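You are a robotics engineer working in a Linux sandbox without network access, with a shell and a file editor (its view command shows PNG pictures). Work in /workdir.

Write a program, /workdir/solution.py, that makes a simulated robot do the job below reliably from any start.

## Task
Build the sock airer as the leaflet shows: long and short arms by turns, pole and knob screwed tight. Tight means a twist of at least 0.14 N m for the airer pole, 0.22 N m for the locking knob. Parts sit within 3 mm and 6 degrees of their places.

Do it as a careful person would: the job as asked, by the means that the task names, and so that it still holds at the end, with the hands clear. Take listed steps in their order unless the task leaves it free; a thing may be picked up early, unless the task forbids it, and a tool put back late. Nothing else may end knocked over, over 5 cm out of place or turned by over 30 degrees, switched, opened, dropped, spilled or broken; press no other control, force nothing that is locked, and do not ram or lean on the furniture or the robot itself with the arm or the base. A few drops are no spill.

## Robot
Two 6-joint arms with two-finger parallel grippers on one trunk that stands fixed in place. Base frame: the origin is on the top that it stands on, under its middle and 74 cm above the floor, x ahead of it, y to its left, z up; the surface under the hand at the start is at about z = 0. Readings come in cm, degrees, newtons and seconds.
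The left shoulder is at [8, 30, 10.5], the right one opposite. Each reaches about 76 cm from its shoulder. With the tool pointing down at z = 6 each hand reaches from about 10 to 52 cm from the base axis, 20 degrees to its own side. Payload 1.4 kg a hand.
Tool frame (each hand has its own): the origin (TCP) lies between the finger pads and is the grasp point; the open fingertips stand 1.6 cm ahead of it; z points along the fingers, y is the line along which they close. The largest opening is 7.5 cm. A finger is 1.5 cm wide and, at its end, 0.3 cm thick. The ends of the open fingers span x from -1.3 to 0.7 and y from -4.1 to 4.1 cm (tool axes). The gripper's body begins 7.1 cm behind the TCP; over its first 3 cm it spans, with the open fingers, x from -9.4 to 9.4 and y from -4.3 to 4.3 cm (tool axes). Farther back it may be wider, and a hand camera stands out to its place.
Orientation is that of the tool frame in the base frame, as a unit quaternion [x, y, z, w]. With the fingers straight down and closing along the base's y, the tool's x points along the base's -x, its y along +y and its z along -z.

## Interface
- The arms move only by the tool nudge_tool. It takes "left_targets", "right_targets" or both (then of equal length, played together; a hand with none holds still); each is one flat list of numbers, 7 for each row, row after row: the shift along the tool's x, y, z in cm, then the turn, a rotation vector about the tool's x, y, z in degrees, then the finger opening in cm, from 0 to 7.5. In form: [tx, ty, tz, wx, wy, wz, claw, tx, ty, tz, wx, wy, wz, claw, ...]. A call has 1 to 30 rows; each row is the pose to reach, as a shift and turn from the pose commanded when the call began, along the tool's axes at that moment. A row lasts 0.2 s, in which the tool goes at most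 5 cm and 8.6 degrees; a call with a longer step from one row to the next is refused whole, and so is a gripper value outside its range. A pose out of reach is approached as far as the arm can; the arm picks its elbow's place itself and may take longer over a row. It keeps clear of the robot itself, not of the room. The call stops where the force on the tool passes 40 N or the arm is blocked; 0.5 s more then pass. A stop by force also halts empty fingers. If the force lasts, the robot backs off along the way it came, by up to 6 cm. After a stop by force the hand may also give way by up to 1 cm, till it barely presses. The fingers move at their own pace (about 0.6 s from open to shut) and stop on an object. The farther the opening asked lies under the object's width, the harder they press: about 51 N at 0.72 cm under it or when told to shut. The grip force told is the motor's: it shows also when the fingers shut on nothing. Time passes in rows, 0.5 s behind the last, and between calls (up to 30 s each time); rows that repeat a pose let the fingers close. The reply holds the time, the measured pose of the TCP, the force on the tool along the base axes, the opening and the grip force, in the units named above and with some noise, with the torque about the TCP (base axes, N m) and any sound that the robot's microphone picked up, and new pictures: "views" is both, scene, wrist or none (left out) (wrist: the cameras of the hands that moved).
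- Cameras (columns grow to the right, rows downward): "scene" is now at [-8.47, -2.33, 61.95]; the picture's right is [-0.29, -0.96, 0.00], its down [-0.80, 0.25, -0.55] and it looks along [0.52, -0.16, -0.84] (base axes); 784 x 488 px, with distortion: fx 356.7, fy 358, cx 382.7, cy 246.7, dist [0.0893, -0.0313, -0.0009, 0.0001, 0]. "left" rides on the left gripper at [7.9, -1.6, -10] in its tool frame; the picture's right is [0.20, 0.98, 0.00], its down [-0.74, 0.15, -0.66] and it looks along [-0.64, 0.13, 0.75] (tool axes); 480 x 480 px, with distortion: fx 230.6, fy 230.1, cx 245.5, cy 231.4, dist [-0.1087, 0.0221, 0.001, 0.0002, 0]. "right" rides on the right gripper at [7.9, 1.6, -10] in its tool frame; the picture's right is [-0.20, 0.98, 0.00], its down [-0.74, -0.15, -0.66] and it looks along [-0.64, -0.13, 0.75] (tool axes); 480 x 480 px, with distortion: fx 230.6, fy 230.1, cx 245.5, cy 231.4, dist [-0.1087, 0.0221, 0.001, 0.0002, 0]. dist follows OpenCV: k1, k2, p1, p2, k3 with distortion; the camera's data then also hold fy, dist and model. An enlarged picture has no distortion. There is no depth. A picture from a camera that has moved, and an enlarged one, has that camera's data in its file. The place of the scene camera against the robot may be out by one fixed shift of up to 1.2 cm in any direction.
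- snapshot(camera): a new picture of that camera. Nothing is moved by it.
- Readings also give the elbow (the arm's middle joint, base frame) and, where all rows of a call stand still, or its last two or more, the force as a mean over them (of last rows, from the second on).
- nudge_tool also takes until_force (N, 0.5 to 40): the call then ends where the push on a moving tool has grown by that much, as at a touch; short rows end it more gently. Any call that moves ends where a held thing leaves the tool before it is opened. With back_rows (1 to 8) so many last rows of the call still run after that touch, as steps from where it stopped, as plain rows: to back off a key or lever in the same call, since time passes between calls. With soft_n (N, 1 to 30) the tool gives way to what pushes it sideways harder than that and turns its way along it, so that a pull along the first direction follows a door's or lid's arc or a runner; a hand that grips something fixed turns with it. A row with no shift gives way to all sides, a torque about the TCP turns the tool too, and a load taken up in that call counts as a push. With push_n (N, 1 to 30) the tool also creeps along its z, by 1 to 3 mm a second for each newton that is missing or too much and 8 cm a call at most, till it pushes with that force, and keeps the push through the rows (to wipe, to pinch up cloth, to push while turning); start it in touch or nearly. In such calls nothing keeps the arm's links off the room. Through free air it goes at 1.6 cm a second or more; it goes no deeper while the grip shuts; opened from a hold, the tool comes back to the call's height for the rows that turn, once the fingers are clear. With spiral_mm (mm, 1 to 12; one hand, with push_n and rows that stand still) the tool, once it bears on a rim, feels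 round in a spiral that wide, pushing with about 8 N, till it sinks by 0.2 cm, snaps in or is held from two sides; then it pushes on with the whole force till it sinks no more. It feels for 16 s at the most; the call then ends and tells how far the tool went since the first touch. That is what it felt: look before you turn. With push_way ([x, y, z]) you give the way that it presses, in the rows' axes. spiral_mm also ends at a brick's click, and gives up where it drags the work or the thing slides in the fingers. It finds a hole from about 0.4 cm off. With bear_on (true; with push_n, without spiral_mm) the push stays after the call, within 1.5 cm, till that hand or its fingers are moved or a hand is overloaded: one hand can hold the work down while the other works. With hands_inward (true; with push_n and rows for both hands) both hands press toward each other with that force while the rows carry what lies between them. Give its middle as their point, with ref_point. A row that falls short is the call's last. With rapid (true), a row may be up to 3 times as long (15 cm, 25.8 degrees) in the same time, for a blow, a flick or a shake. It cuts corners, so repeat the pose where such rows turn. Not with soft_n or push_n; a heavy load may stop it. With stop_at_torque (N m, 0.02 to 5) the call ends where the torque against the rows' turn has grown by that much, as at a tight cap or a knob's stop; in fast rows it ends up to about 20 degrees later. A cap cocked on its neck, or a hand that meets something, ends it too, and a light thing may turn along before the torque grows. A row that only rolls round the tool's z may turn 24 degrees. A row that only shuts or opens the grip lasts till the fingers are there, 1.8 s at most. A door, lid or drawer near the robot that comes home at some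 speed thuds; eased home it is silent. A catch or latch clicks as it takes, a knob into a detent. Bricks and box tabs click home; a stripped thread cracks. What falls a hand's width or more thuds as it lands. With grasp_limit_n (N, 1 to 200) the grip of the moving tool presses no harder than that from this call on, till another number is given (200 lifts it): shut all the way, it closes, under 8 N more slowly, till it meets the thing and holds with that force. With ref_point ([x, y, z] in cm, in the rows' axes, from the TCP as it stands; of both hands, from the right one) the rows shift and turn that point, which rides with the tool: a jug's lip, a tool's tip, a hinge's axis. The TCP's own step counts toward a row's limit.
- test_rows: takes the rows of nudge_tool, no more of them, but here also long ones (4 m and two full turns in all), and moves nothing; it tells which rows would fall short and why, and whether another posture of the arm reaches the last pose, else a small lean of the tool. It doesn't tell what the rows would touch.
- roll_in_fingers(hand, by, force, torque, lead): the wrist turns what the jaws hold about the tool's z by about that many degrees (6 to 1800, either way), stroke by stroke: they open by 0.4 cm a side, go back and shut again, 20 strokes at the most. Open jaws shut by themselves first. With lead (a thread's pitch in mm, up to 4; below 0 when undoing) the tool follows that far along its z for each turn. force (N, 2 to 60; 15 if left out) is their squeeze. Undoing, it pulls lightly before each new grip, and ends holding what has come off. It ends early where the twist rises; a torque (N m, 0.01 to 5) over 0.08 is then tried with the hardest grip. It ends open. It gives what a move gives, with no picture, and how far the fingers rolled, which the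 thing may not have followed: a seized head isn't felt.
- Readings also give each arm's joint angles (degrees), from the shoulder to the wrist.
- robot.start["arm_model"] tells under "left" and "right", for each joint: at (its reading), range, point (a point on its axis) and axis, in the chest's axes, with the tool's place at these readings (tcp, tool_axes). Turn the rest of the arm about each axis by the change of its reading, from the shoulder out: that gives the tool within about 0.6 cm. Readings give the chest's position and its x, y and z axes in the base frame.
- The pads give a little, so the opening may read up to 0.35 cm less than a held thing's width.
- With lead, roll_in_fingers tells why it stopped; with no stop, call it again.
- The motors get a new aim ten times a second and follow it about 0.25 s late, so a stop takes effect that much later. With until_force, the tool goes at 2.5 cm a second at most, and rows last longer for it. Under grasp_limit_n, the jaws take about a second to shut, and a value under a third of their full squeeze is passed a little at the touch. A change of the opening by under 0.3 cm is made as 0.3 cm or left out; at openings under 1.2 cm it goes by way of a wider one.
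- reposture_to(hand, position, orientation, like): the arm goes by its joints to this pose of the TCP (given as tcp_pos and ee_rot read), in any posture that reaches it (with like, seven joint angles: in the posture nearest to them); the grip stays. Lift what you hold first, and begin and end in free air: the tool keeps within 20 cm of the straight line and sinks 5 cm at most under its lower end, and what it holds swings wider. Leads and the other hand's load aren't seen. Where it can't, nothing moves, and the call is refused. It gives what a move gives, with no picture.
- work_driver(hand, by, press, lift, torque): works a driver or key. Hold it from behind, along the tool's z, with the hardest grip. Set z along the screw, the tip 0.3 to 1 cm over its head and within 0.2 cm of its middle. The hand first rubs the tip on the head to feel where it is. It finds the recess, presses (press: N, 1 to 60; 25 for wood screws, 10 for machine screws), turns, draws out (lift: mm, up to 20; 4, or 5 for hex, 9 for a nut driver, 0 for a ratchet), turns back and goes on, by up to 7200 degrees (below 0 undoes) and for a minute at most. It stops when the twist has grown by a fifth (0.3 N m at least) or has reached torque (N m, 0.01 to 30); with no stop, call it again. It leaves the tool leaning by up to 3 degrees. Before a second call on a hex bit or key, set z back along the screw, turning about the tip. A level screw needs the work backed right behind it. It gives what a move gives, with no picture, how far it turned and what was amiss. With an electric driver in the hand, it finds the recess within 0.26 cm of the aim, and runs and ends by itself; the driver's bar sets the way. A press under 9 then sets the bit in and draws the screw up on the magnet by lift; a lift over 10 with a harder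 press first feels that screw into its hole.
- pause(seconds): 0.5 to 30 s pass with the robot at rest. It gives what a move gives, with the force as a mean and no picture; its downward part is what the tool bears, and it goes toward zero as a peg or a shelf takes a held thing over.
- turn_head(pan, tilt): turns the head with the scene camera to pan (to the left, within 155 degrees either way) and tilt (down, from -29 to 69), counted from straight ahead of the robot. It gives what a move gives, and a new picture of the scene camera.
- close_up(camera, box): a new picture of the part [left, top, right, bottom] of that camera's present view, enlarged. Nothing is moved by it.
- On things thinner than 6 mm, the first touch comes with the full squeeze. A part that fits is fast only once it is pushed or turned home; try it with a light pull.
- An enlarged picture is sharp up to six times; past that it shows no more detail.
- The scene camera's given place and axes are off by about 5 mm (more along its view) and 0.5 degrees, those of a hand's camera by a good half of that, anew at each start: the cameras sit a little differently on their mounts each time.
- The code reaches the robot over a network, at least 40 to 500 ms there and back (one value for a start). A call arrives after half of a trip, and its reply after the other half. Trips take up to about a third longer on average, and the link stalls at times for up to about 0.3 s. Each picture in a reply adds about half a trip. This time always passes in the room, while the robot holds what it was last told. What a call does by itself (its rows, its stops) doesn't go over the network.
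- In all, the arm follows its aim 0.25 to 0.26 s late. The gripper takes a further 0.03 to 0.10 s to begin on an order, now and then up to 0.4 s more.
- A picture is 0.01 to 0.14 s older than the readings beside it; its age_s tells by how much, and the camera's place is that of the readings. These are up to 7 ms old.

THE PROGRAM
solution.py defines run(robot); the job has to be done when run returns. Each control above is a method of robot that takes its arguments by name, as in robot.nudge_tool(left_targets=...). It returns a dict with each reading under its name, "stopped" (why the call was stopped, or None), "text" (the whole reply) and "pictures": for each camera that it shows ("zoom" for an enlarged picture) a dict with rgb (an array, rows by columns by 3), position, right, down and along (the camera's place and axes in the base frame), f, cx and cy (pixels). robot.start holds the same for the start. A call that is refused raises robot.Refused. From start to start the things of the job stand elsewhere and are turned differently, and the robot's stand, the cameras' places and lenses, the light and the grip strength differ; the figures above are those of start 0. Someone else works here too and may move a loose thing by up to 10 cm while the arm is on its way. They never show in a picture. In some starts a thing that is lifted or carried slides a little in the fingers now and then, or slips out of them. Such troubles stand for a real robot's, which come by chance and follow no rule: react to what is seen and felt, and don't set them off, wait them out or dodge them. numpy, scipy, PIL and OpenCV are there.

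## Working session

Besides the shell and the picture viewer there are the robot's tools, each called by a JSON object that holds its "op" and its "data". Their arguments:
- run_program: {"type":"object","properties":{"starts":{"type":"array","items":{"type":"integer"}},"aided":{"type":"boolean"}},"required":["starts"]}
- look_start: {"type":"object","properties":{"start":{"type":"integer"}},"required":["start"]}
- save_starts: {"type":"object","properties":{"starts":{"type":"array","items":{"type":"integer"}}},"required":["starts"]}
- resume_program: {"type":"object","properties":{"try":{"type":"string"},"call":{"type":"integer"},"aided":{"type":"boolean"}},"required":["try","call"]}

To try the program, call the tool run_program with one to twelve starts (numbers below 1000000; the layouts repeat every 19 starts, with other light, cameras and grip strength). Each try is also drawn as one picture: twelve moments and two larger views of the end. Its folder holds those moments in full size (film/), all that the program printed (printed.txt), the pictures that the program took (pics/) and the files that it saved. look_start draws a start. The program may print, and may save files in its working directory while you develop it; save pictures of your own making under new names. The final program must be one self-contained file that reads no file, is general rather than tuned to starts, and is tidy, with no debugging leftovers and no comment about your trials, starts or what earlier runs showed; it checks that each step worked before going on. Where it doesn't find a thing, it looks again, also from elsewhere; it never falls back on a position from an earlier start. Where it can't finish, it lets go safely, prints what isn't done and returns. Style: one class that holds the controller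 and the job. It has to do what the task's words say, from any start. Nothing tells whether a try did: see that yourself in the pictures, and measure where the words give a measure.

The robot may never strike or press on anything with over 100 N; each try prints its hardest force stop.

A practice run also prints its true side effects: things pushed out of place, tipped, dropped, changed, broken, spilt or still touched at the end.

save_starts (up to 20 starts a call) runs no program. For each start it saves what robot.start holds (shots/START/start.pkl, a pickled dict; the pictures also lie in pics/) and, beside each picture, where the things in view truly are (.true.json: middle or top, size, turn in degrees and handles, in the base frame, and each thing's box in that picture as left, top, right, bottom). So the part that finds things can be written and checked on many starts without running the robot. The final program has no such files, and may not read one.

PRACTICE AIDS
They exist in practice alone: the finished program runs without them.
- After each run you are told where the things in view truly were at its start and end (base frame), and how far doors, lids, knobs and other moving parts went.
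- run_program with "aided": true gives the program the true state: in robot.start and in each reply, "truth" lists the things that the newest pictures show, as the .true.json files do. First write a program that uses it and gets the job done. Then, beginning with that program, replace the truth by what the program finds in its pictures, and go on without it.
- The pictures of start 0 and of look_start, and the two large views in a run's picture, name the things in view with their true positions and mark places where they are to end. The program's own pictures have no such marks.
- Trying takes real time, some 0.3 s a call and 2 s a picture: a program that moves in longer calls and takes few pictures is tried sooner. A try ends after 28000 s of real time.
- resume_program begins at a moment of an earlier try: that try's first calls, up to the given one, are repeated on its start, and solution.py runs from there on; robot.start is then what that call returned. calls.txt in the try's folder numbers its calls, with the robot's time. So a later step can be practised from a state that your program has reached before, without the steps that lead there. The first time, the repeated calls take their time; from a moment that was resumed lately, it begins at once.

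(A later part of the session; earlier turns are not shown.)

```bash
cd /workdir; cat dev/p2_core.py
```

```text
class SockAirer:
    """The robot's controller and the job."""

    SLACK = sigmas(0.2, 0.2, 0.07, 0.07)

    def __init__(self, robot):
        self.robot = robot
        self.now = robot.start
        self.lenses = dict(robot.start["pictures"])
        self.shapes = make_shapes()
        self.parts = {}
        self.seats = {}
        self.slots = {}
        self.x = np.zeros(0)
        self.cov = np.zeros((0, 0))
        self.arms = {hand: self.make_arm(hand) for hand in HANDS}
        self.add_state("scene", sigmas(0.5, 0.5, 0.8, 1.0))

    # ------------------------------------------------------------ the arms' geometry

    def make_arm(self, hand):
        model, chest = self.now["arm_model"][hand], np.array(self.now["chest position"])
        arm = SimpleNamespace(
            zero=np.array(model["at"])[JOINTS], limits=np.array(model["range"])[JOINTS],
            points=np.array(model["point"])[JOINTS] + chest, axes=unit(np.array(model["axis"])[JOINTS]),
            tool=pose(Rotation.from_matrix(np.transpose(model["tool_axes"])).as_matrix(), model["tcp"] + chest),
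            angles=np.array(self.now[hand + "_joint angles"])[JOINTS], read=self.read_pose(hand), grip=OPEN)
        arm.limits[2, 0] = 20
        arm.mount = inv(arm.read) @ camera_pose(self.lenses[hand])
        self.add_state(hand + " base", sigmas(0.8, 0.5, 0.8, 0.5))
        self.add_state(hand + " joints", np.radians([0.7, 0.7, 1, 3, 3, 2.5]))
        self.add_state(hand + " gains", np.full(6, 0.007))
        self.add_state(hand + " slack", self.SLACK)
        self.add_state(hand + " mount", sigmas(0.3, 0.3, 0.15, 0.2))
        return arm

    def read_pose(self, hand):
        return pose(Rotation.from_quat(self.now[hand + "_ee_rot"]).as_matrix(), self.now[hand + "_tcp_pos"])

    def forward(self, hand, angles):
        """The tool's pose at these joint angles, and the joints' points and axes."""
        arm, chain, points, axes = self.arms[hand], np.eye(4), [], []
        for point, axis, angle in zip(arm.points, arm.axes, np.radians(angles - arm.zero)):
            points.append(apply(chain, point))
            axes.append(chain[:3, :3] @ axis)
            spin = rot(axis * angle)
            chain = chain @ pose(spin, point - spin @ point)
        return chain @ arm.tool, np.array(points), np.array(axes)

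    def joint_errors(self, hand, angles):
        return (np.degrees(self.state(hand + " joints"))
                + self.state(hand + " gains") * (angles - self.arms[hand].zero))

    def inverse(self, hand, goal, seed=None):
        """Joint readings that truly put the tool at goal, and the degrees left to the nearest limit."""
        arm = self.arms[hand]
        goal = inv(self.base_error(hand)) @ goal @ inv(from_step(self.state(hand + " slack")))
        if seed is None:
            seed = [self.bearing(hand, goal[:3, 3]) * arm.axes[0, 2], 15, 85, 65, 90, 0]
        angles = np.array(seed, float)
        for _ in range(40):
            tool, points, axes = self.forward(hand, angles + self.joint_errors(hand, angles))
            miss = np.r_[goal[:3, 3] - tool[:3, 3], 20 * cv2.Rodrigues(goal[:3, :3] @ tool[:3, :3].T)[0][:, 0]]
            if np.abs(miss).max() < 2e-3:
                return angles, min((angles - arm.limits[:, 0]).min(), (arm.limits[:, 1] - angles).min())
            slopes = np.vstack([np.cross(axes, tool[:3, 3] - points).T, 20 * axes.T])
            step = np.degrees(np.linalg.solve(slopes.T @ slopes + 0.3 * np.eye(6), slopes.T @ miss))
            angles += step * min(1, 15 / np.abs(step).max())
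            angles[2] = max(angles[2], 15)
        return angles, -90.0

    def base_error(self, hand):
        base = shift(*self.arms[hand].points[0])
        return base @ from_step(self.state(hand + " base")) @ inv(base)

    def bearing(self, hand, position):
        offset = np.asarray(position)[:2] - self.arms[hand].points[0, :2]
        return np.degrees(np.arctan2(offset[1], offset[0]))

    # ------------------------------------------------------------ the filter

    def add_state(self, name, sigma):
        """Starts a block of six unknowns afresh."""
        if name not in self.slots:
            self.slots[name] = slice(len(self.x), len(self.x) + 6)
            self.x, self.cov = np.pad(self.x, (0, 6)), np.pad(self.cov, (0, 6))
        at = self.slots[name]
        self.x[at] = self.cov[at] = self.cov[:, at] = 0
        self.loosen(name, sigma)

    def loosen(self, name, sigma, axes=np.eye(4)):
        """Adds doubt to a block; for a part it may be given in other axes that ride on it."""
        at, root = self.slots[name], adjoint(axes) * sigma
        self.cov[at, at] += root @ root.T

    def belief(self):
        return self.x.copy(), self.cov.copy(), dict(self.slots), {n: copy(p) for n, p in self.parts.items()}

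    def believe(self, belief):
        self.x, self.cov, self.slots, self.parts = belief

    def state(self, name):
        return self.x[self.slots[name]]

    def put(self, name, parent, relative, sigma):
        """Notes a part as standing free (parent None), in a hand or on another part."""
        self.parts[name] = SimpleNamespace(shape=self.shapes[kind_of(name)], parent=parent, pose=relative)
        self.add_state(name, sigma)

    def frame(self, name):
        """True pose of a hand, camera or part, and its twist for each unknown."""
        twists = np.zeros((6, len(self.x)))
        if name is None:
            return np.eye(4), twists
        if name in HANDS:
            arm, base = self.arms[name], self.base_error(name)
            tool, points, axes = self.forward(name, arm.angles + self.joint_errors(name, arm.angles))
            joints = adjoint(base) @ np.vstack([axes.T, np.cross(points, axes).T])
            twists[:, self.slots[name + " base"]] = adjoint(base @ shift(*arm.points[0]))
            twists[:, self.slots[name + " joints"]] = joints
            twists[:, self.slots[name + " gains"]] = joints * np.radians(arm.angles - arm.zero)
            before, own = base @ tool @ inv(self.forward(name, arm.angles)[0]) @ arm.read, name + " slack"
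        elif name == "scene camera":
            before, own = camera_pose(self.lenses["scene"]), "scene"
        elif name.endswith(" camera"):
            hand = name.split()[0]
            before, twists = self.frame(hand)
            before, own = before @ self.arms[hand].mount, hand + " mount"
        else:
            before, twists = self.frame(self.parts[name].parent)
            before, own = before @ self.parts[name].pose, name
        result = before @ from_step(self.state(own))
        twists[:, self.slots[own]] = adjoint(result)
        return result, twists

    def where(self, name):
        return self.frame(name)[0]

    def relation(self, name, viewer):
        """A frame as seen from another, and its step (in its own axes) for each unknown."""
        (part, part_twists), (eye, eye_twists) = self.frame(name), self.frame(viewer)
        return inv(eye) @ part, adjoint(inv(part)) @ (part_twists - eye_twists)

    def solve(self, prior, slopes, weight, pull):
        """Kalman step for the evidence exp(pull.s - s.weight.s / 2) on the steps s = slopes (x - self.x)."""
        gain = self.cov @ slopes.T @ inv(np.eye(len(pull)) + weight @ slopes @ self.cov @ slopes.T)
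        self.x = prior + gain @ (pull + weight @ slopes @ (self.x - prior))
        cov = self.cov - gain @ weight @ slopes @ self.cov
        return (cov + cov.T) / 2

    def screens(self, camera, name):
        """What may hide the part from the camera."""
        back = inv(self.where(camera + " camera"))
        found = [(gripper_solids(self.now[h + "_opening"]), back @ self.where(h)) for h in HANDS]
        shape = self.parts[name].shape
        target = apply(back @ self.where(name), shape.middle)
        for other, part in self.parts.items():
            frame = back @ self.where(other)
            middle = apply(frame, part.shape.middle)
            nearest = target * np.clip(middle @ target / (target @ target), 0, 1)
            if other != name and norm(middle - nearest) < part.shape.radius + shape.radius:
                found.append((part.shape.solids, frame))
        return found

    def edges_of(self, name, camera, picture):
        seen_from = self.relation(name, camera + " camera")[0]
        return contour(self.parts[name].shape, seen_from, picture, self.screens(camera, name))

    def lock_on(self, camera, picture, names, prior):
        """Coarse search, part by part, for a start of the fine fit."""
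        cov, distances = self.cov, None
        for name in names:
            shape = self.parts[name].shape
            seen_from, slopes = self.relation(name, camera + " camera")
            spread = slopes @ self.cov @ slopes.T
            points, tangents = self.edges_of(name, camera, picture)
            if len(points) < 25:
                continue
            sway = outline_pixels(points, tangents, seen_from, picture)[2]
            if np.percentile(((sway @ spread) * sway).sum(1), 80) < 1.5 ** 2:
                continue
            if distances is None:
                distances = edge_distances(picture["rgb"])
            step, merit = search_pose(points, tangents, seen_from, spread, picture, distances)
            if shape.period == 45 and spread[2, 2] > np.radians(8) ** 2:
                screens = self.screens(camera, name)
                narrow = np.diag([1, 1, np.radians(5) / np.sqrt(spread[2, 2]), 1, 1, 1])
                for yaw in (-18, -9, 0, 9, 18):
                    start = seen_from @ turn("z", yaw)
                    back = adjoint(turn("z", -yaw)) @ narrow
                    other, better = search_pose(*contour(shape, start, picture, screens), start,
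                                                back @ spread @ back.T, picture, distances)
                    if better > merit:
                        step, merit = to_step(turn("z", yaw) @ from_step(other)), better
            weight = sway.T @ sway * 3 / len(sway)
            self.cov = self.solve(self.x, slopes, weight, weight @ step)
        self.cov = cov

    def fit(self, camera, picture, names, need=0.4):
        """Fits the parts to a picture. The first must match well enough, or nothing is changed.
        Gives the share of each part's edges that was found."""
        prior, image = self.x.copy(), picture["rgb"].astype(np.float32)
        self.lock_on(camera, picture, names, prior)
        shares, cov, edges = dict.fromkeys(names, 0.0), self.cov, {}
        for lap, reach in enumerate((7, 5, 4, 4, 3, 3)):
            if lap in (0, 3):
                edges = {n: self.edges_of(n, camera, picture) for n in names
                         if lap == 0 or shares[n] > 0.6 * need}
                edges = {n: e for n, e in edges.items() if len(e[0]) >= 25}
            if names[0] not in edges:
                break
            slopes, weight, pull = [], np.zeros((6 * len(edges),) * 2), []
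            for k, (name, (points, tangents)) in enumerate(edges.items()):
                seen_from, slope = self.relation(name, camera + " camera")
                pixels, normals, sway = outline_pixels(points, tangents, seen_from, picture)
                offsets, found = find_edges(image, pixels, normals, reach)
                blur = 0.4 ** 2 + (0.008 * norm(sway[:, 3:], axis=1)) ** 2
                trust = found / (1 + offsets ** 2 / (blur + (reach / 5) ** 2)) / blur * min(0.25, 40 / len(points))
                shares[name] = np.mean(found & (np.abs(offsets) < 0.6 + np.sqrt(blur)))
                weight[6 * k:6 * k + 6, 6 * k:6 * k + 6] = sway.T @ (trust[:, None] * sway)
                pull.append(sway.T @ (trust * offsets))
                slopes.append(slope)
            cov = self.solve(prior, np.vstack(slopes), weight, np.concatenate(pull))
        change = self.x - prior
        surprise = np.sqrt(change @ np.linalg.solve(self.cov + 1e-12 * np.eye(len(change)), change))
        self.note(camera, picture, shares, surprise)
        if names[0] not in edges or shares[names[0]] < need or surprise > 7 + len(edges):
            self.x = prior
            return {}
        self.cov = cov
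        for name, part in self.parts.items():
            part.pose = part.pose @ from_step(self.state(name))
            self.x[self.slots[name]] = 0
        return {n: s for n, s in shares.items() if s >= need}

    def note(self, *what):
        pass

    def enlarge(self, camera, points, margin):
        """An enlarged picture round these points, or None where they are out of view."""
        lens = self.lenses[camera]
        local = apply(inv(self.where(camera + " camera")), np.atleast_2d(points))
        pixels = project(lens, local)
        size = np.array(lens["rgb"].shape[1::-1])
        pad = lens["f"] * margin / np.maximum(local[:, 2:], 3)
        low, high = np.maximum((pixels - pad).min(0), 0), np.minimum((pixels + pad).max(0), size)
        if (high - low).min() < 12:
            return None
        half = np.maximum(high - low, size / 6) / 2
        middle = np.clip((low + high) / 2, half, size - half)
        window = [int(round(v)) for v in np.r_[middle - half, middle + half]]
        picture = self.robot.close_up(camera=camera, box=window)["pictures"]["zoom"]
        if camera in HANDS:
            self.arms[camera].read = camera_pose(picture) @ inv(self.arms[camera].mount)
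        return picture

    def look(self, camera, names, points=None, margin=1.0, need=0.4):
        """Fits the parts to an enlarged picture of the points, or else of the whole first part."""
        if points is None:
            points = apply(self.where(names[0]), self.parts[names[0]].shape.edges[::20, :3])
        picture = self.enlarge(camera, points, margin)
        return {} if picture is None else self.fit(camera, picture, names, need)

    # ------------------------------------------------------------ moving

    def take_readings(self, reply):
        self.now = reply
        for hand, arm in self.arms.items():
            angles = np.array(reply[hand + "_joint angles"])[JOINTS]
            travel = norm(angles - arm.angles)
            arm.angles, arm.read = angles, self.read_pose(hand)
            if travel > 0.15:
                keep, at = np.exp(-0.01 - travel / 50), self.slots[hand + " slack"]
                self.x[at] *= keep
                self.cov[at] *= keep
                self.cov[:, at] *= keep
                self.loosen(hand + " slack", self.SLACK * np.sqrt(1 - keep ** 2))

    def play(self, hand, postures, grip=None, **options):
        """Takes the arm through these joint readings, a row each. Tells whether a rise of the torque ended it."""
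        arm = self.arms[hand]
        arm.grip = arm.grip if grip is None else grip
        start, reads = arm.read, [self.forward(hand, angles)[0] for angles in postures]
        for first in range(0, len(reads), 30):
            steps = [to_step(inv(start) @ read) for read in reads[first:first + 30]]
            targets = [round(float(v), 4) for step in steps for v in (*step[3:], *np.degrees(step[:3]), arm.grip)]
            start = reads[first + len(steps) - 1]
            self.take_readings(self.robot.nudge_tool(**{hand + "_targets": targets}, **options))
            if self.now["stopped"]:
                if "torque" in self.now["stopped"] and "stop_at_torque" in options:
                    return True
                raise Setback(f"the {hand} arm was {self.now['stopped']}")
        return False

    @staticmethod
    def pace(poses, speed, spin):
        """Places along a path (in counts of its legs) that lie a row apart, with a soft start and end."""
        steps = [to_step(inv(a) @ b) for a, b in zip(poses, poses[1:])]
        marks = np.cumsum([0] + [max(norm(s[3:]) / speed, np.degrees(norm(s[:3])) / spin, 1e-6) for s in steps])
        count = int(np.ceil(marks[-1] + (1.4 if marks[-1] > 0.6 else 0)))
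        strides = np.minimum(1, 0.4 * np.minimum(np.arange(1, count + 1), np.arange(count, 0, -1)))
        return np.interp(np.cumsum(strides) / strides.sum() * marks[-1], marks, np.arange(len(poses)))

    def move(self, hand, *goals, speed=2.0, spin=7.5, **options):
        """Takes the tool straight through true poses; speed and spin are for a row."""
        poses, postures = [self.where(hand), *goals], [self.arms[hand].angles]
        for place in self.pace(poses, speed, spin):
            leg = min(int(place), len(goals) - 1)
            angles, room = self.inverse(hand, between(poses[leg], poses[leg + 1], place - leg), postures[-1])
            if room < -2:
                raise Setback(f"the {hand} hand can't reach that far")
            postures.append(angles)
        return self.play(hand, postures[1:], **options)

    def held(self, hand):
        return next((name for name, part in self.parts.items() if part.parent == hand), None)

    def body(self, hand, angles, opening):
        """Spheres round the gripper and what it holds, and then round the arm down to its base."""
        tool, points, _ = self.forward(hand, angles + self.joint_errors(hand, angles))
        near = gripper_spheres(opening, self.arms[hand].mount[:3, 3])
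        if self.held(hand):
            part = self.parts[self.held(hand)]
            near = np.vstack([near, np.c_[apply(part.pose, part.shape.cloud[:60]), np.full(60, 0.3)]])
        spheres = np.vstack([np.c_[apply(tool, near[:, :3]), near[:, 3]], [*points[4], 3.2],
                             np.linspace([*points[3], 4.2], [*points[2], 4.6], 6),
                             np.linspace([*points[2], 3.6], [*points[1], 3.4], 8), [*points[0], 4.5]])
        return np.c_[apply(self.base_error(hand), spheres[:, :3]), spheres[:, 3]]

    def gauge(self, hand, ignore=()):
        """A function of a posture: the gaps from its spheres to all things, and to the bench."""
        clouds = [apply(self.where(name), part.shape.cloud) for name, part in self.parts.items()
                  if name not in ignore and part.parent not in HANDS]
        things = cKDTree(np.vstack([[0, 0, 0], *clouds]), balanced_tree=False)
        other = HANDS[hand == "left"]
        robot = POST if other in ignore else np.vstack([
            POST, self.body(other, self.arms[other].angles, self.arms[other].grip)])

        def gaps(angles, opening):
            spheres = self.body(hand, angles, opening)
            at = spheres[:, :3]
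            near = np.min([things.query(at, distance_upper_bound=10)[0], (BENCH[1] - at[:, :2]).min(1),
                           (cdist(at, robot[:, :3]) - robot[:, 3]).min(1)], 0)
            near[:-16] = np.minimum(near[:-16], (cdist(at[:-16], at[-9:]) - spheres[-9:, 3]).min(1))
            return np.array([near, at[:, 2]]) - spheres[:, 3]
        return gaps

    def route(self, hand, end, opening):
        """Joint readings along a smooth way to end that comes no nearer to things than its ends are."""
        start, gaps, limits = self.arms[hand].angles, self.gauge(hand), self.arms[hand].limits
        ends = np.minimum(gaps(start, opening), gaps(end, opening))
        rng = np.random.default_rng(0)
        t = np.linspace(0, 1, 41)[:, None]
        line = start + t * (end - start)
        bumps = np.hstack([np.sin(np.pi * t) ** 0.7, np.sin(2 * np.pi * t)])
        order = rng.permutation(np.arange(1, 40))
        for margin in (2.5, 1.0):
            need = np.minimum(ends - 0.25, margin)
            for size in np.linspace(0, 1, 700) ** 0.8:
                bends = size * (rng.normal(size=(2, 6)) * [12, 14, 18, 22, 12, 12] + [[0, -8, -14, 0, 0, 0], [0] * 6])
                path = line + bumps @ (bends * [[1], [0.6]])
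                free = np.minimum(path - limits[:, 0], limits[:, 1] - path)
                if (free >= np.minimum(free[[0, -1]].min(0), 3)).all() and all(
                        (gaps(path[k], opening) >= need).all() for k in order):
                    return path
        raise Setback(f"there is no clear way for the {hand} hand")

    def travel(self, hand, goal, grip=None):
        """Takes the tool to a true pose round whatever is in the way."""
        end, room = self.inverse(hand, goal)
        if room < 0:
            raise Setback(f"the {hand} hand can't reach that far")
        if grip is not None and abs(grip - self.arms[hand].grip) > 0.3:
            self.set_grip(hand, grip)
        path = self.route(hand, end, self.now[hand + "_opening"])
        places = self.pace([self.forward(hand, angles)[0] for angles in path], 3.2, 7.0)
        self.play(hand, np.transpose([np.interp(places, np.arange(len(path)), joint) for joint in path.T]))

    def set_grip(self, hand, opening, force=None):
        self.arms[hand].grip = opening
        options = {} if force is None else {"grasp_limit_n": force}
        self.take_readings(self.robot.nudge_tool(**{hand + "_targets": [0, 0, 0, 0, 0, 0, opening]}, **options))
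        return self.now[hand + "_opening"]
```

```bash
cd /workdir; cat dev/p3_job.py
```

```text
    # ------------------------------------------------------------ finding things

    def park(self, hand):
        """Takes an arm out of the way and out of the scene camera's view."""
        position, yaw = {"left": ((33, 33, 19), 5), "right": ((-10, -66, 17), -114)}[hand]
        goal = tool_pose(position, yaw, 20)
        if norm(self.where(hand)[:3, 3] - position) > 3:
            self.travel(hand, goal)

    def face(self, pan=-16, tilt=55):
        """Turns the head. Tells whether it had to move."""
        if norm(np.subtract(self.now["head pan, tilt"], (pan, tilt))) < 1:
            return False
        self.take_readings(self.robot.turn_head(pan=pan, tilt=tilt))
        self.loosen("scene", sigmas(0.3, 0.3, 0.3, 0.3))
        self.lenses["scene"] = self.now["pictures"]["scene"]
        return True

    def view(self, *head):
        """A whole picture from the scene camera."""
        if not self.face(*head):
            self.lenses["scene"] = self.robot.snapshot(camera="scene")["pictures"]["scene"]
        return self.lenses["scene"]

    def covered(self, camera, picture):
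        """Which pixels show the robot or a part whose place is known."""
        mask = np.zeros(picture["rgb"].shape[:2], np.uint8)
        back = inv(self.where(camera + " camera"))
        spheres = np.vstack([self.body(h, self.arms[h].angles, self.now[h + "_opening"]) for h in HANDS] + [POST])
        clouds = [(spheres[:, :3], spheres[:, 3] + 0.6)]
        clouds += [(apply(self.where(name), part.shape.cloud), 0.45) for name, part in self.parts.items()
                   if part.shape.colour != "wood"]
        for points, radii in clouds:
            local = apply(back, points)
            sizes = picture["f"] * radii / np.maximum(local[:, 2], 1)
            ahead = local[:, 2] > 4 + radii
            for pixel, size in zip(project(picture, local[ahead]).astype(int).tolist(), sizes[ahead]):
                cv2.circle(mask, pixel, int(size + 1), 1, -1)
        return mask > 0

    def sightings(self, kind, rests, camera, picture):
        """Poses, the likeliest first, at which the picture's colours suggest a part of this kind."""
        shape, maps, covered = self.shapes[kind], colour_maps(picture["rgb"]), self.covered(camera, picture)
        own = maps[shape.colour] * ~covered
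        around = 0.3 * (maps["wood"] - 1) - 0.7 * maps[shape.colour]
        near = cv2.dilate(own, np.ones((5, 5)))
        back = inv(self.where(camera + " camera"))
        pitch = 1.0 if shape.radius > 8 else 0.4
        grid = np.stack(np.meshgrid(*map(np.arange, *BENCH, (pitch, pitch)), [0.0]), -1).reshape(-1, 3)
        found = []
        for rest, yaws in rests:
            middle = apply(rest, shape.sketch[:CORE]).mean(0)
            places = grid[sample(near, project(picture, apply(back, grid + UP * middle[2]))) > 0.6]
            for yaw in yaws if len(places) else ():
                lie = turn("z", yaw) @ shift(*-middle[:2]) @ rest
                scores = likeness(picture, own, around, apply(back, places[:, None] + apply(lie, shape.sketch)))
                for _ in range(4):
                    best = scores.argmax()
                    found.append((scores[best], shift(*places[best]) @ lie))
                    scores[norm(places - places[best], axis=1) < 3] = -1
        return sorted((f for f in found if f[0] > 0.25), key=lambda f: -f[0])

    def rests(self, kind):
        """The ways a thing may stand (pose, turns about the vertical), and the doubt in a sighting of it."""
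        if kind in ARM_LENGTH:
            return [(shift(z=RACK_TOP), range(0, 360, 6))], sigmas(0.3, 4, 1, 0.03)
        if kind == "leaflet":
            return [(shift(), range(-45, 46, 4))], sigmas(0.3, 4, 1.5, 0.1)
        boarded = kind in ("pole", "knob")
        yaw = 13 if self.shapes[kind].period else 0
        return [(shift(z=0.5 * boarded), [0])], sigmas(0.05, yaw, 2.5 if kind == "pole" else 1, 0.02 + 0.5 * boarded)

    def identify(self, name, camera, picture):
        """Checks the likeliest sightings by a close look each. Tells whether the part was found."""
        shape = self.shapes[kind_of(name)]
        rests, sigma = self.rests(kind_of(name))
        found = [guess for _, guess in self.sightings(kind_of(name), rests, camera, picture)]
        for _ in range(4):
            if not found:
                break
            spot, guesses = apply(found[0], shape.middle), []
            nearby = [norm(apply(guess, shape.middle) - spot) < 3 for guess in found]
            for guess in compress(found, nearby):
                if all(norm(to_step(inv(other) @ guess)[:3]) > 1 for other in guesses):
                    guesses.append(guess)
            found = list(compress(found, np.logical_not(nearby)))
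            zoom = self.enlarge(camera, apply(guesses[0], shape.sketch), 1 + 1.5 * sigma[3])
            trials = []
            for guess in guesses[:4] if zoom else ():
                before = self.belief()
                self.put(name, None, guess, sigma)
                trials.append((self.fit(camera, zoom, [name], need=0.55).get(name, 0), self.belief()))
                self.believe(before)
            share, belief = max(trials, key=lambda trial: trial[0], default=(0, None))
            if share:
                self.believe(belief)
                return True
        return False

    def outlooks(self):
        """Pictures of the bench, from ever more places."""
        for head in ((-16, 55), (-45, 55), (20, 60)):
            yield "scene", self.view(*head)

    def find(self, *names):
        """Looks for these things afresh, with the arms out of the way."""
        for name in names:
            self.parts.pop(name, None)
        for hand in HANDS:
            self.park(hand)
        for camera, picture in self.outlooks():
            names = [name for name in names if not self.identify(name, camera, picture)]
            if not names:
                break
        self.face()
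        return names

    def survey(self):
        missing = self.find("foot", "leaflet", "pole", "hub", "cover", *ARMS, "knob")
        if missing:
            print("Not found at first:", ", ".join(missing))
        for kind in ARM_LENGTH:
            roots = np.array([self.where(name)[:3, 3] for name in ARMS if kind in name and name in self.parts])
            self.put("rack " + kind, None, shift(*roots.mean(0)[:2]), sigmas(0, 0, 0.1, 0))

    # ------------------------------------------------------------ taking and setting down

    def away(self, hand, goal, back=0.0, up=0.0):
        """goal drawn back along the fingers and raised, leaning outward where the arm is short of reach."""
        plane = upright(goal[:3, 3], self.bearing(hand, goal[:3, 3]))
        places = []
        for rate in (0, 0.7, 1.4, 2.1):
            place = shift(z=up) @ plane @ turn("y", -rate * (back + up)) @ inv(plane) @ goal @ shift(z=-back)
            places.append((self.inverse(hand, place)[1], place))
            if places[-1][0] > 8:
                break
        return max(places, key=lambda p: p[0])[1]

    def ease(self, hand, goal, gaps, opening):
        """How freely the hand can come to goal and leave it; below 0 it can't."""
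        worst = 1.5
        for back, up in ((0, 0), (8, 0), (3, 0), (0, 4)):
            angles, room = self.inverse(hand, self.away(hand, goal, back, up) if back + up else goal)
            things, bench = gaps(angles, opening)
            worst = min(worst, (room - 3) / 10, things.min() - 0.2, bench[20:].min() - 0.5)
            if worst < 0:
                break
        return worst

    def grasps(self, hand, name, place, tilts, gaps):
        """The tool's poses on a part at this place that the hand can take, the best first."""
        how, found = HANDLING[kind_of(name)], []
        bearing = self.bearing(hand, place[:3, 3])
        for rank, tilt in enumerate(tilts):
            for yaw in range(0, 360, self.shapes[kind_of(name)].period or 15):
                grasp = tool_pose(how.point, yaw, tilt) @ shift(z=-how.depth)
                aside = abs(wrap(tool_yaw(place @ grasp) - bearing))
                ease = self.ease(hand, place @ grasp, gaps, how.gape) if aside < 110 else -1
                if ease >= 0:
                    found.append((ease - aside / 150 - rank / 10, grasp))
        return [grasp for _, grasp in sorted(found, key=lambda f: -f[0])]

    def pads(self, hand, name):
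        """The frame between the pads, on the part that they hold."""
        return self.relation(hand, name)[0] @ shift(z=HANDLING[kind_of(name)].depth)

    def pick(self, hand, name, grasp):
        how = HANDLING[kind_of(name)]
        self.travel(hand, self.away(hand, self.where(name) @ grasp, 8), how.gape)
        for back in (3, 0):
            if not self.look(hand, [name], margin=2, need=0.5):
                raise Setback(f"the {name} isn't where it was")
            self.move(hand, self.away(hand, self.where(name) @ grasp, back), speed=1.2)
        if norm((self.where(name) @ grasp - self.where(hand))[:3, 3]) > 0.2:
            self.move(hand, self.where(name) @ grasp)
        self.note_state("at", name, hand)
        if abs(self.set_grip(hand, 0, 40) - how.width) > 0.4:
            raise Setback(f"the {hand} hand missed the {name}")
        self.note_state("shut", name, hand)
        seen = inv(self.relation(name, hand)[0])
        yaw = wrap(tool_yaw(seen) - tool_yaw(grasp)) if self.parts[name].shape.period == 0 else 0
        held = turn("z", yaw) @ grasp
        slid = to_step(inv(held) @ seen) * [0, 1, 0, 1, 0, 1]
        self.put(name, hand, inv(held @ from_step(slid)), sigmas(0.3, 0.3, 0.02, 0.02))
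        self.loosen(name, [0, 0.03, 0, 0.1, 0, 0.1], self.pads(hand, name))
        self.move(hand, self.away(hand, self.where(hand), up=4), speed=1.0)
        self.check_hold(hand, name)

    def check_hold(self, hand, name):
        """Makes sure that the part is in the hand, and sees how it lies there."""
        if self.now[hand + "_opening"] < HANDLING[kind_of(name)].width - 0.4:
            raise Setback(f"the {name} slipped out of the {hand} hand")
        for slide in (0.1, 0.6):
            self.loosen(name, np.array([0.02, 0.35, 0.02, 1, 0.1, 1]) * slide, self.pads(hand, name))
            if self.look(hand, [name], margin=1 + 2 * slide, need=0.65):
                return self.note_state("held", name, hand)
        raise Setback(f"the {name} isn't in the {hand} hand as it was")

    def withdraw(self, hand, name, distance=6):
        self.set_grip(hand, HANDLING[kind_of(name)].gape)
        self.move(hand, self.away(hand, self.where(hand), distance), speed=1.5)

    def staging(self, hand, name, grasp):
        """A place on free bench where this hand can stand the part and the right can take it properly."""
        how, shape = HANDLING[kind_of(name)], self.parts[name].shape
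        gaps = {h: self.gauge(h, ignore=(name, *HANDS)) for h in HANDS}
        things = np.vstack([apply(self.where(n), p.shape.cloud) for n, p in self.parts.items() if n != name])
        spots = np.stack(np.meshgrid(np.arange(14, 52, 2.0), np.arange(-40, 30, 2.0)), -1).reshape(-1, 2)
        free = cKDTree(things[:, :2]).query(spots)[0] - shape.radius
        spots = spots[np.argsort(norm(spots - (34, -5), axis=1) - 4 * np.minimum(free, 5))]
        for spot in spots[cKDTree(things[:, :2]).query(spots)[0] > shape.radius + 1.5][:60]:
            for aside in (0, -25, 25):
                place = upright((*spot, 0), self.bearing(hand, spot) + aside - tool_yaw(grasp))
                if (self.ease(hand, place @ grasp, gaps[hand], how.gape) > 0.3
                        and self.grasps("right", name, place, how.tilts, gaps["right"])):
                    return place
        return None

    def relay(self, name):
        """Stands a part where the right hand can take it properly."""
        for hand in HANDS:
            gaps = self.gauge(hand, ignore=(name,))
            for grasp in self.grasps(hand, name, self.where(name), (30, 20, 40, 10, 50, 0), gaps)[:4]:
                place = self.staging(hand, name, grasp)
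                if place is not None:
                    self.pick(hand, name, grasp)
                    self.set_down(hand, name, place)
                    if hand == "left":
                        self.park(hand)
                    return
        raise Setback(f"neither hand can take the {name}")

    def set_down(self, hand, name, place):
        self.travel(hand, shift(z=3) @ place @ self.relation(hand, name)[0])
        self.check_hold(hand, name)
        self.move(hand, shift(z=-0.15) @ place @ self.relation(hand, name)[0], speed=0.6)
        self.note_state("down", name, None)
        self.put(name, None, place, sigmas(0.05, 3 * bool(self.parts[name].shape.period), 0.4, 0.02))
        self.withdraw(hand, name)
        if not self.look(hand, [name], margin=2, need=0.5):
            raise Setback(f"the {name} doesn't stand as it was set down")

    def fetch(self, name):
        """Gets the part into the right hand, held as it has to be for fitting."""
        if self.parts[name].parent == "right":
            return
        for _ in range(3):
            gaps = self.gauge("right", ignore=(name,))
            grasps = self.grasps("right", name, self.where(name), HANDLING[kind_of(name)].tilts, gaps)
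            if grasps:
                return self.pick("right", name, grasps[0])
            self.relay(name)
        raise Setback(f"the {name} stays out of reach")

    # ------------------------------------------------------------ fitting

    def reach_line(self):
        """The heading in which the right arm reaches to the airer."""
        return self.bearing("right", self.where("foot")[:3, 3])

    def over(self, name, height):
        """The tool's pose that holds the part this far over its seat."""
        base = self.where(HANDLING[kind_of(name)].base)
        return base @ shift(z=height) @ self.seats[name] @ self.relation("right", name)[0]

    def offset(self, name):
        """How far the part's tip is from where it belongs, in the seat's axes."""
        how = HANDLING[kind_of(name)]
        return apply(inv(self.seats[name]) @ self.relation(name, how.base)[0], how.tip) - how.tip

    def mounted(self):
        return [name for name, part in self.parts.items() if part.parent not in (None, *HANDS)]

    def watch(self, name, cameras=("right", "scene")):
        """Looks at a part and its place together."""
        how = HANDLING[kind_of(name)]
        points = [apply(self.where(name), how.tip), apply(self.where(how.base) @ self.seats[name], how.tip)]
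        if name in ARMS:
            points.append(apply(self.where(name), (2, 0, 0)))
        if self.parts[name].parent == "right":
            self.loosen(name, [0.002, 0.02, 0.002, 0.05, 0.01, 0.05], self.pads("right", name))
        self.loosen("foot", sigmas(0, 0, 0.03, 0))
        for loose in set(self.mounted()) - set(THREADS):
            self.loosen(loose, sigmas(0.5, 1.0 * bool(self.parts[loose].shape.period), 0.02, 0.01))
        names = list(dict.fromkeys([name, how.base, *self.mounted()]))
        seen = [len(self.look(camera, names, points, margin=3.5)) > 1 for camera in cameras]
        self.note_state("watch", name, how.base)
        if not any(seen):
            raise Setback(f"the {name} and its place don't look as they should")

    def creep(self, name, low):
        """Lowers the held part in short steps, keeping its tip over its place against the joints' friction."""
        for _ in range(8):
            miss = self.offset(name)
            if miss[2] < low + 0.06 and norm(miss[:2]) < 0.055:
                break
            here, goal = self.where("right"), self.over(name, max(miss[2] - 0.2, low))
            self.move("right", between(shift(z=goal[2, 3] - here[2, 3]) @ here, goal, 0.6))

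    def start_in(self, name):
        """Brings the held part over its place and lowers it till it is in by half a centimetre."""
        how = HANDLING[kind_of(name)]
        self.travel("right", self.over(name, how.clear))
        self.check_hold("right", name)
        self.watch(name, ["right"])
        for _ in range(5):
            self.move("right", self.over(name, how.rim + 0.6), speed=1.0)
            self.watch(name)
            self.creep(name, how.rim + 0.1)
            self.note_state("crept", name, how.base)
            self.move("right", shift(z=how.rim - 0.55 - self.offset(name)[2]) @ self.where("right"), speed=0.3)
            self.watch(name)
            if self.offset(name)[2] < how.rim - 0.2:
                return
        raise Setback(f"the {name} doesn't go in")

    def push_home(self, name):
        base = HANDLING[kind_of(name)].base
        for _ in range(4):
            self.move("right", self.over(name, -0.12), speed=0.6)
            self.watch(name)
            if self.offset(name)[2] < 0.1:
                return self.put(name, base, self.relation(name, base)[0], sigmas(0.5, 1, 0.02, 0.05))
        raise Setback(f"the {name} doesn't go home")

    def twist(self):
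        """The torque against the right hand's clockwise turn round the airer's axis, in N m."""
        lever = (self.where("right") - self.where("pole"))[:3, 3] / 100
        return self.now["right_wrist_torque"][2] + np.cross(lever, self.now["right_contact_force"])[2]

    def screw_grip(self, name, turned):
        """The tool's pose on a part on its thread, turned from the line of reach."""
        how = HANDLING[name]
        return (tool_pose(apply(self.where(name), how.point), self.reach_line() + turned, how.tilts[0])
                @ shift(z=-how.depth))

    def stroke(self, name, degrees, **options):
        """Turns the gripped part clockwise, following its thread."""
        lead, start = THREADS[name][0] / 360, self.where("right")
        stopped = self.move("right", *arc(start, self.where("pole"), -degrees, -lead * degrees), spin=8.0, **options)
        turned = wrap(tool_yaw(start) - tool_yaw(self.where("right")))
        self.parts[name].pose = self.parts[name].pose @ upright((0, 0, -lead * turned), -turned)
        return stopped

    def regrip(self, name, force):
        grip, here = self.screw_grip(name, HANDLING[name].aside), self.where("right")
        self.move("right", *arc(here, self.where("pole"), wrap(tool_yaw(grip) - tool_yaw(here)))[:-1], grip, spin=8.0)
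        if abs(self.set_grip("right", 0, force) - HANDLING[name].width) > 0.4:
            raise Setback(f"the right hand missed the {name}")

    def tighten(self, name, friction):
        """Turns on in short steps till the twist is well over what counts as tight. Tells whether it got there.
        No stop is used for this, as the arm springs back from one and would undo the turn."""
        tight, twists = THREADS[name][1], [0.0]
        for _ in range(28):
            self.stroke(name, 2.5)
            twists.append(self.twist() - friction)
            if np.mean(twists[-3:]) > 1.9 * tight or np.sum(np.array(twists) > 1.4 * tight) > 8:
                break
        print(f"The {name} took a twist of {np.mean(twists[-3:]):.2f} N m.")
        self.note_state(f"twists {np.round(twists, 2)} friction {friction:.2f}", name, HANDLING[name].base)
        return np.mean(twists[-3:]) > 1.3 * tight

    def screw(self, name):
        """Turns the part down its thread, stroke by stroke, and tightens it on its seat."""
        how, stop, frictions = HANDLING[name], 0.22, []
        if self.parts[name].parent == "right":
            self.put(name, how.base, self.seats[name] @ shift(z=self.offset(name)[2]), sigmas(0.1, 0, 0.01, 0.05))
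        else:
            self.travel("right", self.away("right", self.screw_grip(name, 0), 5), how.gape)
            self.watch(name)
            self.move("right", self.screw_grip(name, 0), speed=1.0)
            self.regrip(name, 35)
        for count in range(70):
            stopped = self.stroke(name, 2 * how.aside, stop_at_torque=stop)
            self.note_state(f"stroke {self.twist():.2f}", name, how.base)
            if not stopped:
                frictions.append(self.twist())
            self.set_grip("right", how.width + 1.2)
            if stopped or count % 10 == 0:
                self.loosen(name, sigmas(0, 13 * (name == "knob"), 0, 0.1))
                self.watch(name, ["right"])
            self.regrip(name, 35)
            if stopped and self.offset(name)[2] < 0.25:
                if self.tighten(name, np.median(frictions or [0.1])):
                    return
                self.set_grip("right", how.width + 1.2)
                self.regrip(name, 35)
            stop = min(stop + 0.03 * stopped, 0.4)
        raise Setback(f"the {name} doesn't come tight")

    def pocket(self, name):
        """The seat of the next free pocket for this arm, and how far it lies to the left of where it is wanted."""
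        taken = {round(heading(self.seats[n]) / 45) % 8: kind_of(n) for n in self.mounted() if n in ARMS}
        wanted = self.reach_line() + ARM.aside - heading(self.where("hub"))
        ahead = {k: (45 * k - wanted + 35) % 360 - 35 for k in range(8) if k not in taken
                 and all((k - j) % 2 == (kind != kind_of(name)) for j, kind in taken.items())}
        k = min(ahead, key=ahead.get)
        return turn("z", 45 * k) @ shift(ARM_ROOT, 0, ARM.seat), ahead[k]

    def swing(self, name, degrees):
        """Turns the hub clockwise by an arm that lies loosely between the fingers."""
        self.set_grip("right", 1.5)
        self.move("right", *arc(self.where("right"), self.where("hub"), -degrees - 6))
        self.parts["hub"].pose = self.parts["hub"].pose @ turn("z", -degrees)
        self.loosen("hub", sigmas(0, 3, 0, 0))

    def confirm(self, name):
        """Sees that the part has stayed on its seat with the hand off it."""
        self.loosen(name, sigmas(0.5, 0, 0.02, 0.1))
        self.watch(name)
        if norm(self.offset(name)) > 0.25 or lean(self.where(name)) > 4.5:
            raise Setback(f"the {name} doesn't sit right")

    def mount(self, name):
        how = HANDLING[kind_of(name)]
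        if name not in self.mounted():
            self.fetch(name)
            facing = tool_yaw(self.where(how.base) @ self.relation("right", name)[0])
            self.seats[name] = (self.pocket(name)[0] if name in ARMS
                                else upright((0, 0, how.seat), self.reach_line() + how.aside - facing))
            self.start_in(name)
            if name not in THREADS:
                self.push_home(name)
            if name in ARMS[:-1]:
                self.swing(name, min(self.pocket(ARMS[ARMS.index(name) + 1])[1], 95))
        if name in THREADS:
            self.screw(name)
        self.withdraw("right", name, 5)
        self.confirm(name)

    def recover(self, name):
        """Gets back to a known state after a setback."""
        hand = self.parts[name].parent if name in self.parts else None
        if hand in HANDS:
            raise Setback("lost it")
        if hand is None:
            for hand in HANDS:
                if self.where(hand)[2, 3] < 9:
                    self.withdraw(hand, name)
            if self.find(name):
                raise Setback(f"the {name} is nowhere to be seen")

    def build(self, names=ORDER):
        for name in names:
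            for attempt in range(4):
                try:
                    self.mount(name)
                    break
                except Setback as setback:
                    print(f"Setback: {setback}.")
                    self.recover(name)
            else:
                raise Setback(f"the {name} could not be fitted")
        self.park("right")

    def note_state(self, *what):
        pass
```

```bash
cd /workdir; cat dev/dbg.py dev/rec.py dev/build.sh; cat /tmp/fake.py; cat solution.py
```

```text
import os,json,pickle,traceback,sys
from airer import *
import rec
from rec import Rec
np.set_printoptions(linewidth=200,suppress=True)
class Dev(SockAirer):
    out='ov'; logf=None
    def log(s,*a):
        if s.robot.robot is None: print(*a); return
        if Dev.logf is None: Dev.logf=open('dev.txt','w')
        print(*a,file=Dev.logf,flush=True)
    def note(s,camera,picture,shares,surprise):
        n=s.robot.n
        s.log(f'[{n}] fit {camera} x{picture["f"]/s.lenses[camera]["f"]:.1f}',' '.join(f'{k.replace(" ","")}:{v:.2f}' for k,v in shares.items() if v or k==next(iter(shares))),f'sur {surprise:.1f}')
        if s.robot.robot is not None and n<=s.robot.upto: return
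        im=picture['rgb'][:,:,::-1].copy()
        for k,name in enumerate(shares):
            pts,_=s.edges_of(name,camera,picture)
            for a in project(picture,apply(s.relation(name,camera+' camera')[0],pts)): cv2.circle(im,(int(a[0]*16),int(a[1]*16)),10,[(0,0,255),(0,255,0),(0,255,255)][min(k,2)],-1,cv2.LINE_AA,4)
        os.makedirs(s.out,exist_ok=True); f=f'{s.out}/{n:04d}.jpg'
        if getattr(s,'lastn',None)==n: s.k+=1; f=f'{s.out}/{n:04d}_{s.k}.jpg'
        else: s.k=0
        s.lastn=n; cv2.imwrite(f,im)
    def note_state(s,tag,name,rel):
        seat=s.seats.get(name) if rel else None
        h=rel if rel in HANDS else s.parts[name].parent if s.parts[name].parent in HANDS else 'right'; r=s.now
        m,g=s.relation(name,rel); sd=np.sqrt(np.diag(g@s.cov@g.T))
        if rel in HANDS:
            how=HANDLING[kind_of(name)]; t=inv(m)@shift(z=how.depth); txt=f'pads {(t[:3,3]-how.point).round(2)} tilt {180-lean(t):.1f} roll {np.degrees(t[2,1]):.1f}'
        elif seat is not None: txt=f'off {s.offset(name).round(2)} {np.degrees(to_step(inv(seat)@m)[:3]).round(1)}'
        else: txt=f'at {m[:3,3].round(2)}'
        s.log(f'[{s.robot.n}] {tag} {name} {txt} sd {sd[3:].max():.2f} F{r[h+"_contact_force"]} Tz {r[h+"_wrist_torque"][2]} o{r[h+"_opening"]} g{r[h+"_grip_force"]}',r['stopped'] or '',*[l for l in r['text'].split('\n') if 'sound' in l or 'hear' in l])
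    def show(s,name,rel=None):
        m,g=s.relation(name,rel); st=to_step(m); sd=np.sqrt(np.diag(g@s.cov@g.T))
        s.log(f'   {name}@{rel}',st[3:].round(2),np.degrees(st[:3]).round(1),'sd',sd[3:].round(3),np.degrees(sd[:3]).round(2))
    def truth(s,*names):
        for t in s.robot.snapshot(camera='scene').get('truth') or []:
            if any(n in t['name'] for n in names): s.log('   TRUE',t['name'],t['centre'],t['yaw'],t['tilt'],t['foot_top_z'])
    def checkpoint(s,tag):
        s.log(f'== checkpoint {tag} call {s.robot.n} t={s.now["time_s"]}')
        if s.robot.robot is None: return
        d={k:v for k,v in s.__dict__.items() if k not in('robot','shapes')}; d=dict(d,parts={n:SimpleNamespace(**{k:v for k,v in vars(p).items() if k!='shape'}) for n,p in s.parts.items()})
        pickle.dump((s.robot.n,d),open(f'ck_{tag.replace(" ","")}.pkl','wb'))
    @classmethod
    def restore(c,robot,run,tag,upto=0,replay=None):
        n,d=pickle.load(open(rec.folder(run)+f'/ck_{tag.replace(" ","")}.pkl','rb'))
        s=c.__new__(c); s.__dict__.update(d); s.shapes=make_shapes()
        for k,p in s.parts.items(): p.shape=s.shapes[kind_of(k)]
        s.robot=Rec(robot,(replay or run) if upto else None,upto,n); return s
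    def mount(s,name):
        s.checkpoint(name); return super().mount(name)
    def recover(s,name):
        s.log('== RECOVER',name,sys.exc_info()[1]); s.checkpoint(f'rec{s.robot.n}'); return super().recover(name)
def whole(s,names=None):
    import time; t=time.time(); c=time.process_time()
    try:
        if names is None: s.survey()
        s.build(names or ORDER); print('DONE')
    except Setback as e:
        print('GAVE UP',e); s.log('GAVE UP',e); s.robot.snapshot(camera='scene'); s.robot.snapshot(camera='right')
    s.checkpoint('end'); print(f'real {time.time()-t:.0f} cpu {time.process_time()-c:.0f}')
"""development only: record replies / replay them. log = {n: (name,kw,reply|refusal,picture files)}"""
import pickle,os,cv2,numpy as np,copy,glob
class Refused(Exception): pass
def strip(r):
    r=dict(r)
    if 'pictures' in r: r['pictures']={c:{k:v for k,v in p.items() if k!='rgb'} for c,p in r['pictures'].items()}
    return r
class Rec:
    def __init__(s,robot,replay=None,upto=0,n=0):
        s.robot=robot; s.Refused=robot.Refused if robot else Refused
        s.old=load(replay) if replay else None; s.upto=upto; s.n=n
        s.f=open('log.pkl','wb') if robot else None
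        if n: return
        if s.old: s.start=fill(s.old[0]); s.put(s.old[0])
        else: s.start=robot.start; s.put(s.entry('start',{},robot.start))
    def entry(s,name,kw,r):
        files={}
        for c,p in (r.get('pictures') or {}).items():
            os.makedirs('img',exist_ok=True)
            files[c]=os.path.abspath(f'img/{s.n:04d}_{c}.png'); cv2.imwrite(files[c],p['rgb'][:,:,::-1],[cv2.IMWRITE_PNG_COMPRESSION,1])
        return (name,kw,strip(r),files)
    def put(s,e):
        if s.f: pickle.dump((s.n,e),s.f); s.f.flush()
    def __getattr__(s,name):
        def call(**kw):
            s.n+=1
            if s.old and s.n<=s.upto:
                if s.n not in s.old: raise SystemExit('log ends')
                e=s.old[s.n]
                if e[0]!=name: raise SystemExit(f'replay diverges at {s.n}: {name} vs {e[0]}')
                s.put(e)
                if isinstance(e[2],str): raise s.Refused(e[2])
                return fill(e)
            if s.robot is None: raise SystemExit('replay done')
            try: r=getattr(s.robot,name)(**kw)
            except s.Refused as x:
                s.put((name,kw,str(x),{})); raise
            s.put(s.entry(name,kw,r)); return r
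        return call
def folder(run): return glob.glob(f'/workdir/runs/{int(run):03d}_*' if isinstance(run,int) else f'/workdir/runs/{run}')[0]
def load(run):
    L={}
    with open(folder(run)+'/log.pkl','rb') as f:
        while True:
            try: e=pickle.load(f)
            except EOFError: return L
            if len(e)==2: L[e[0]]=e[1]
            else: L[len(L)]=e
def fill(e):
    r=copy.deepcopy(e[2])
    for c,f in e[3].items(): r['pictures'][c]['rgb']=cv2.imread(f)[:,:,::-1].copy()
    return r
#!/bin/bash
cd /workdir/dev; cat p1_geometry.py p2_core.py p3_job.py > airer.py
"""kinematic dry run: no pictures, looks always succeed"""
import sys,time; sys.path.insert(0,'/workdir/dev')
from dbg import *
class Fake(Dev):
    def look(s,camera,names,*a,**k): return dict.fromkeys(names,1.0)
    def log(s,*a): pass
    def note_state(s,*a): pass
    def play(s,hand,postures,grip=None,**o):
        arm=s.arms[hand]; prev=s.forward(hand,arm.angles)[0]
        for a in postures:
            m=s.forward(hand,a)[0]; st=to_step(inv(prev)@m); prev=m
            if norm(st[3:])>5 or np.degrees(norm(st[:3]))>8.6: print('ROW TOO LONG',norm(st[3:]),np.degrees(norm(st[:3])))
            s.minroom=min(getattr(s,'minroom',99),(a-arm.limits[:,0]).min(),(arm.limits[:,1]-a).min())
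        arm.angles=np.array(postures[-1]); arm.read=prev; s.rows=getattr(s,'rows',0)+len(postures)
        return 'stop_at_torque' in o and s.offset(s.cur)[2]<0.03
    def twist(s): return 0.1 if s.offset(s.cur)[2]>0.02 else 0.7
    def set_grip(s,hand,opening,force=None):
        s.arms[hand].grip=opening; s.now[hand+'_opening']=opening or HANDLING[kind_of(s.cur)].width; return s.now[hand+'_opening']
    def mount(s,name):
        s.cur=name; t=time.time(); s.minroom=99; s.rows=0; SockAirer.mount(s,name); print(f'{name}: {time.time()-t:.1f}s rows {s.rows} room {s.minroom:.0f}',end=' | ')
    def recover(s,name): raise
if __name__=='__main__':
    s=Fake.restore(None,13,'pole'); s.seats={}; s.build()
import sys; sys.path.insert(0,'/workdir/dev')
from dbg import *
def run(robot):
    whole(Dev(Rec(robot)))
```

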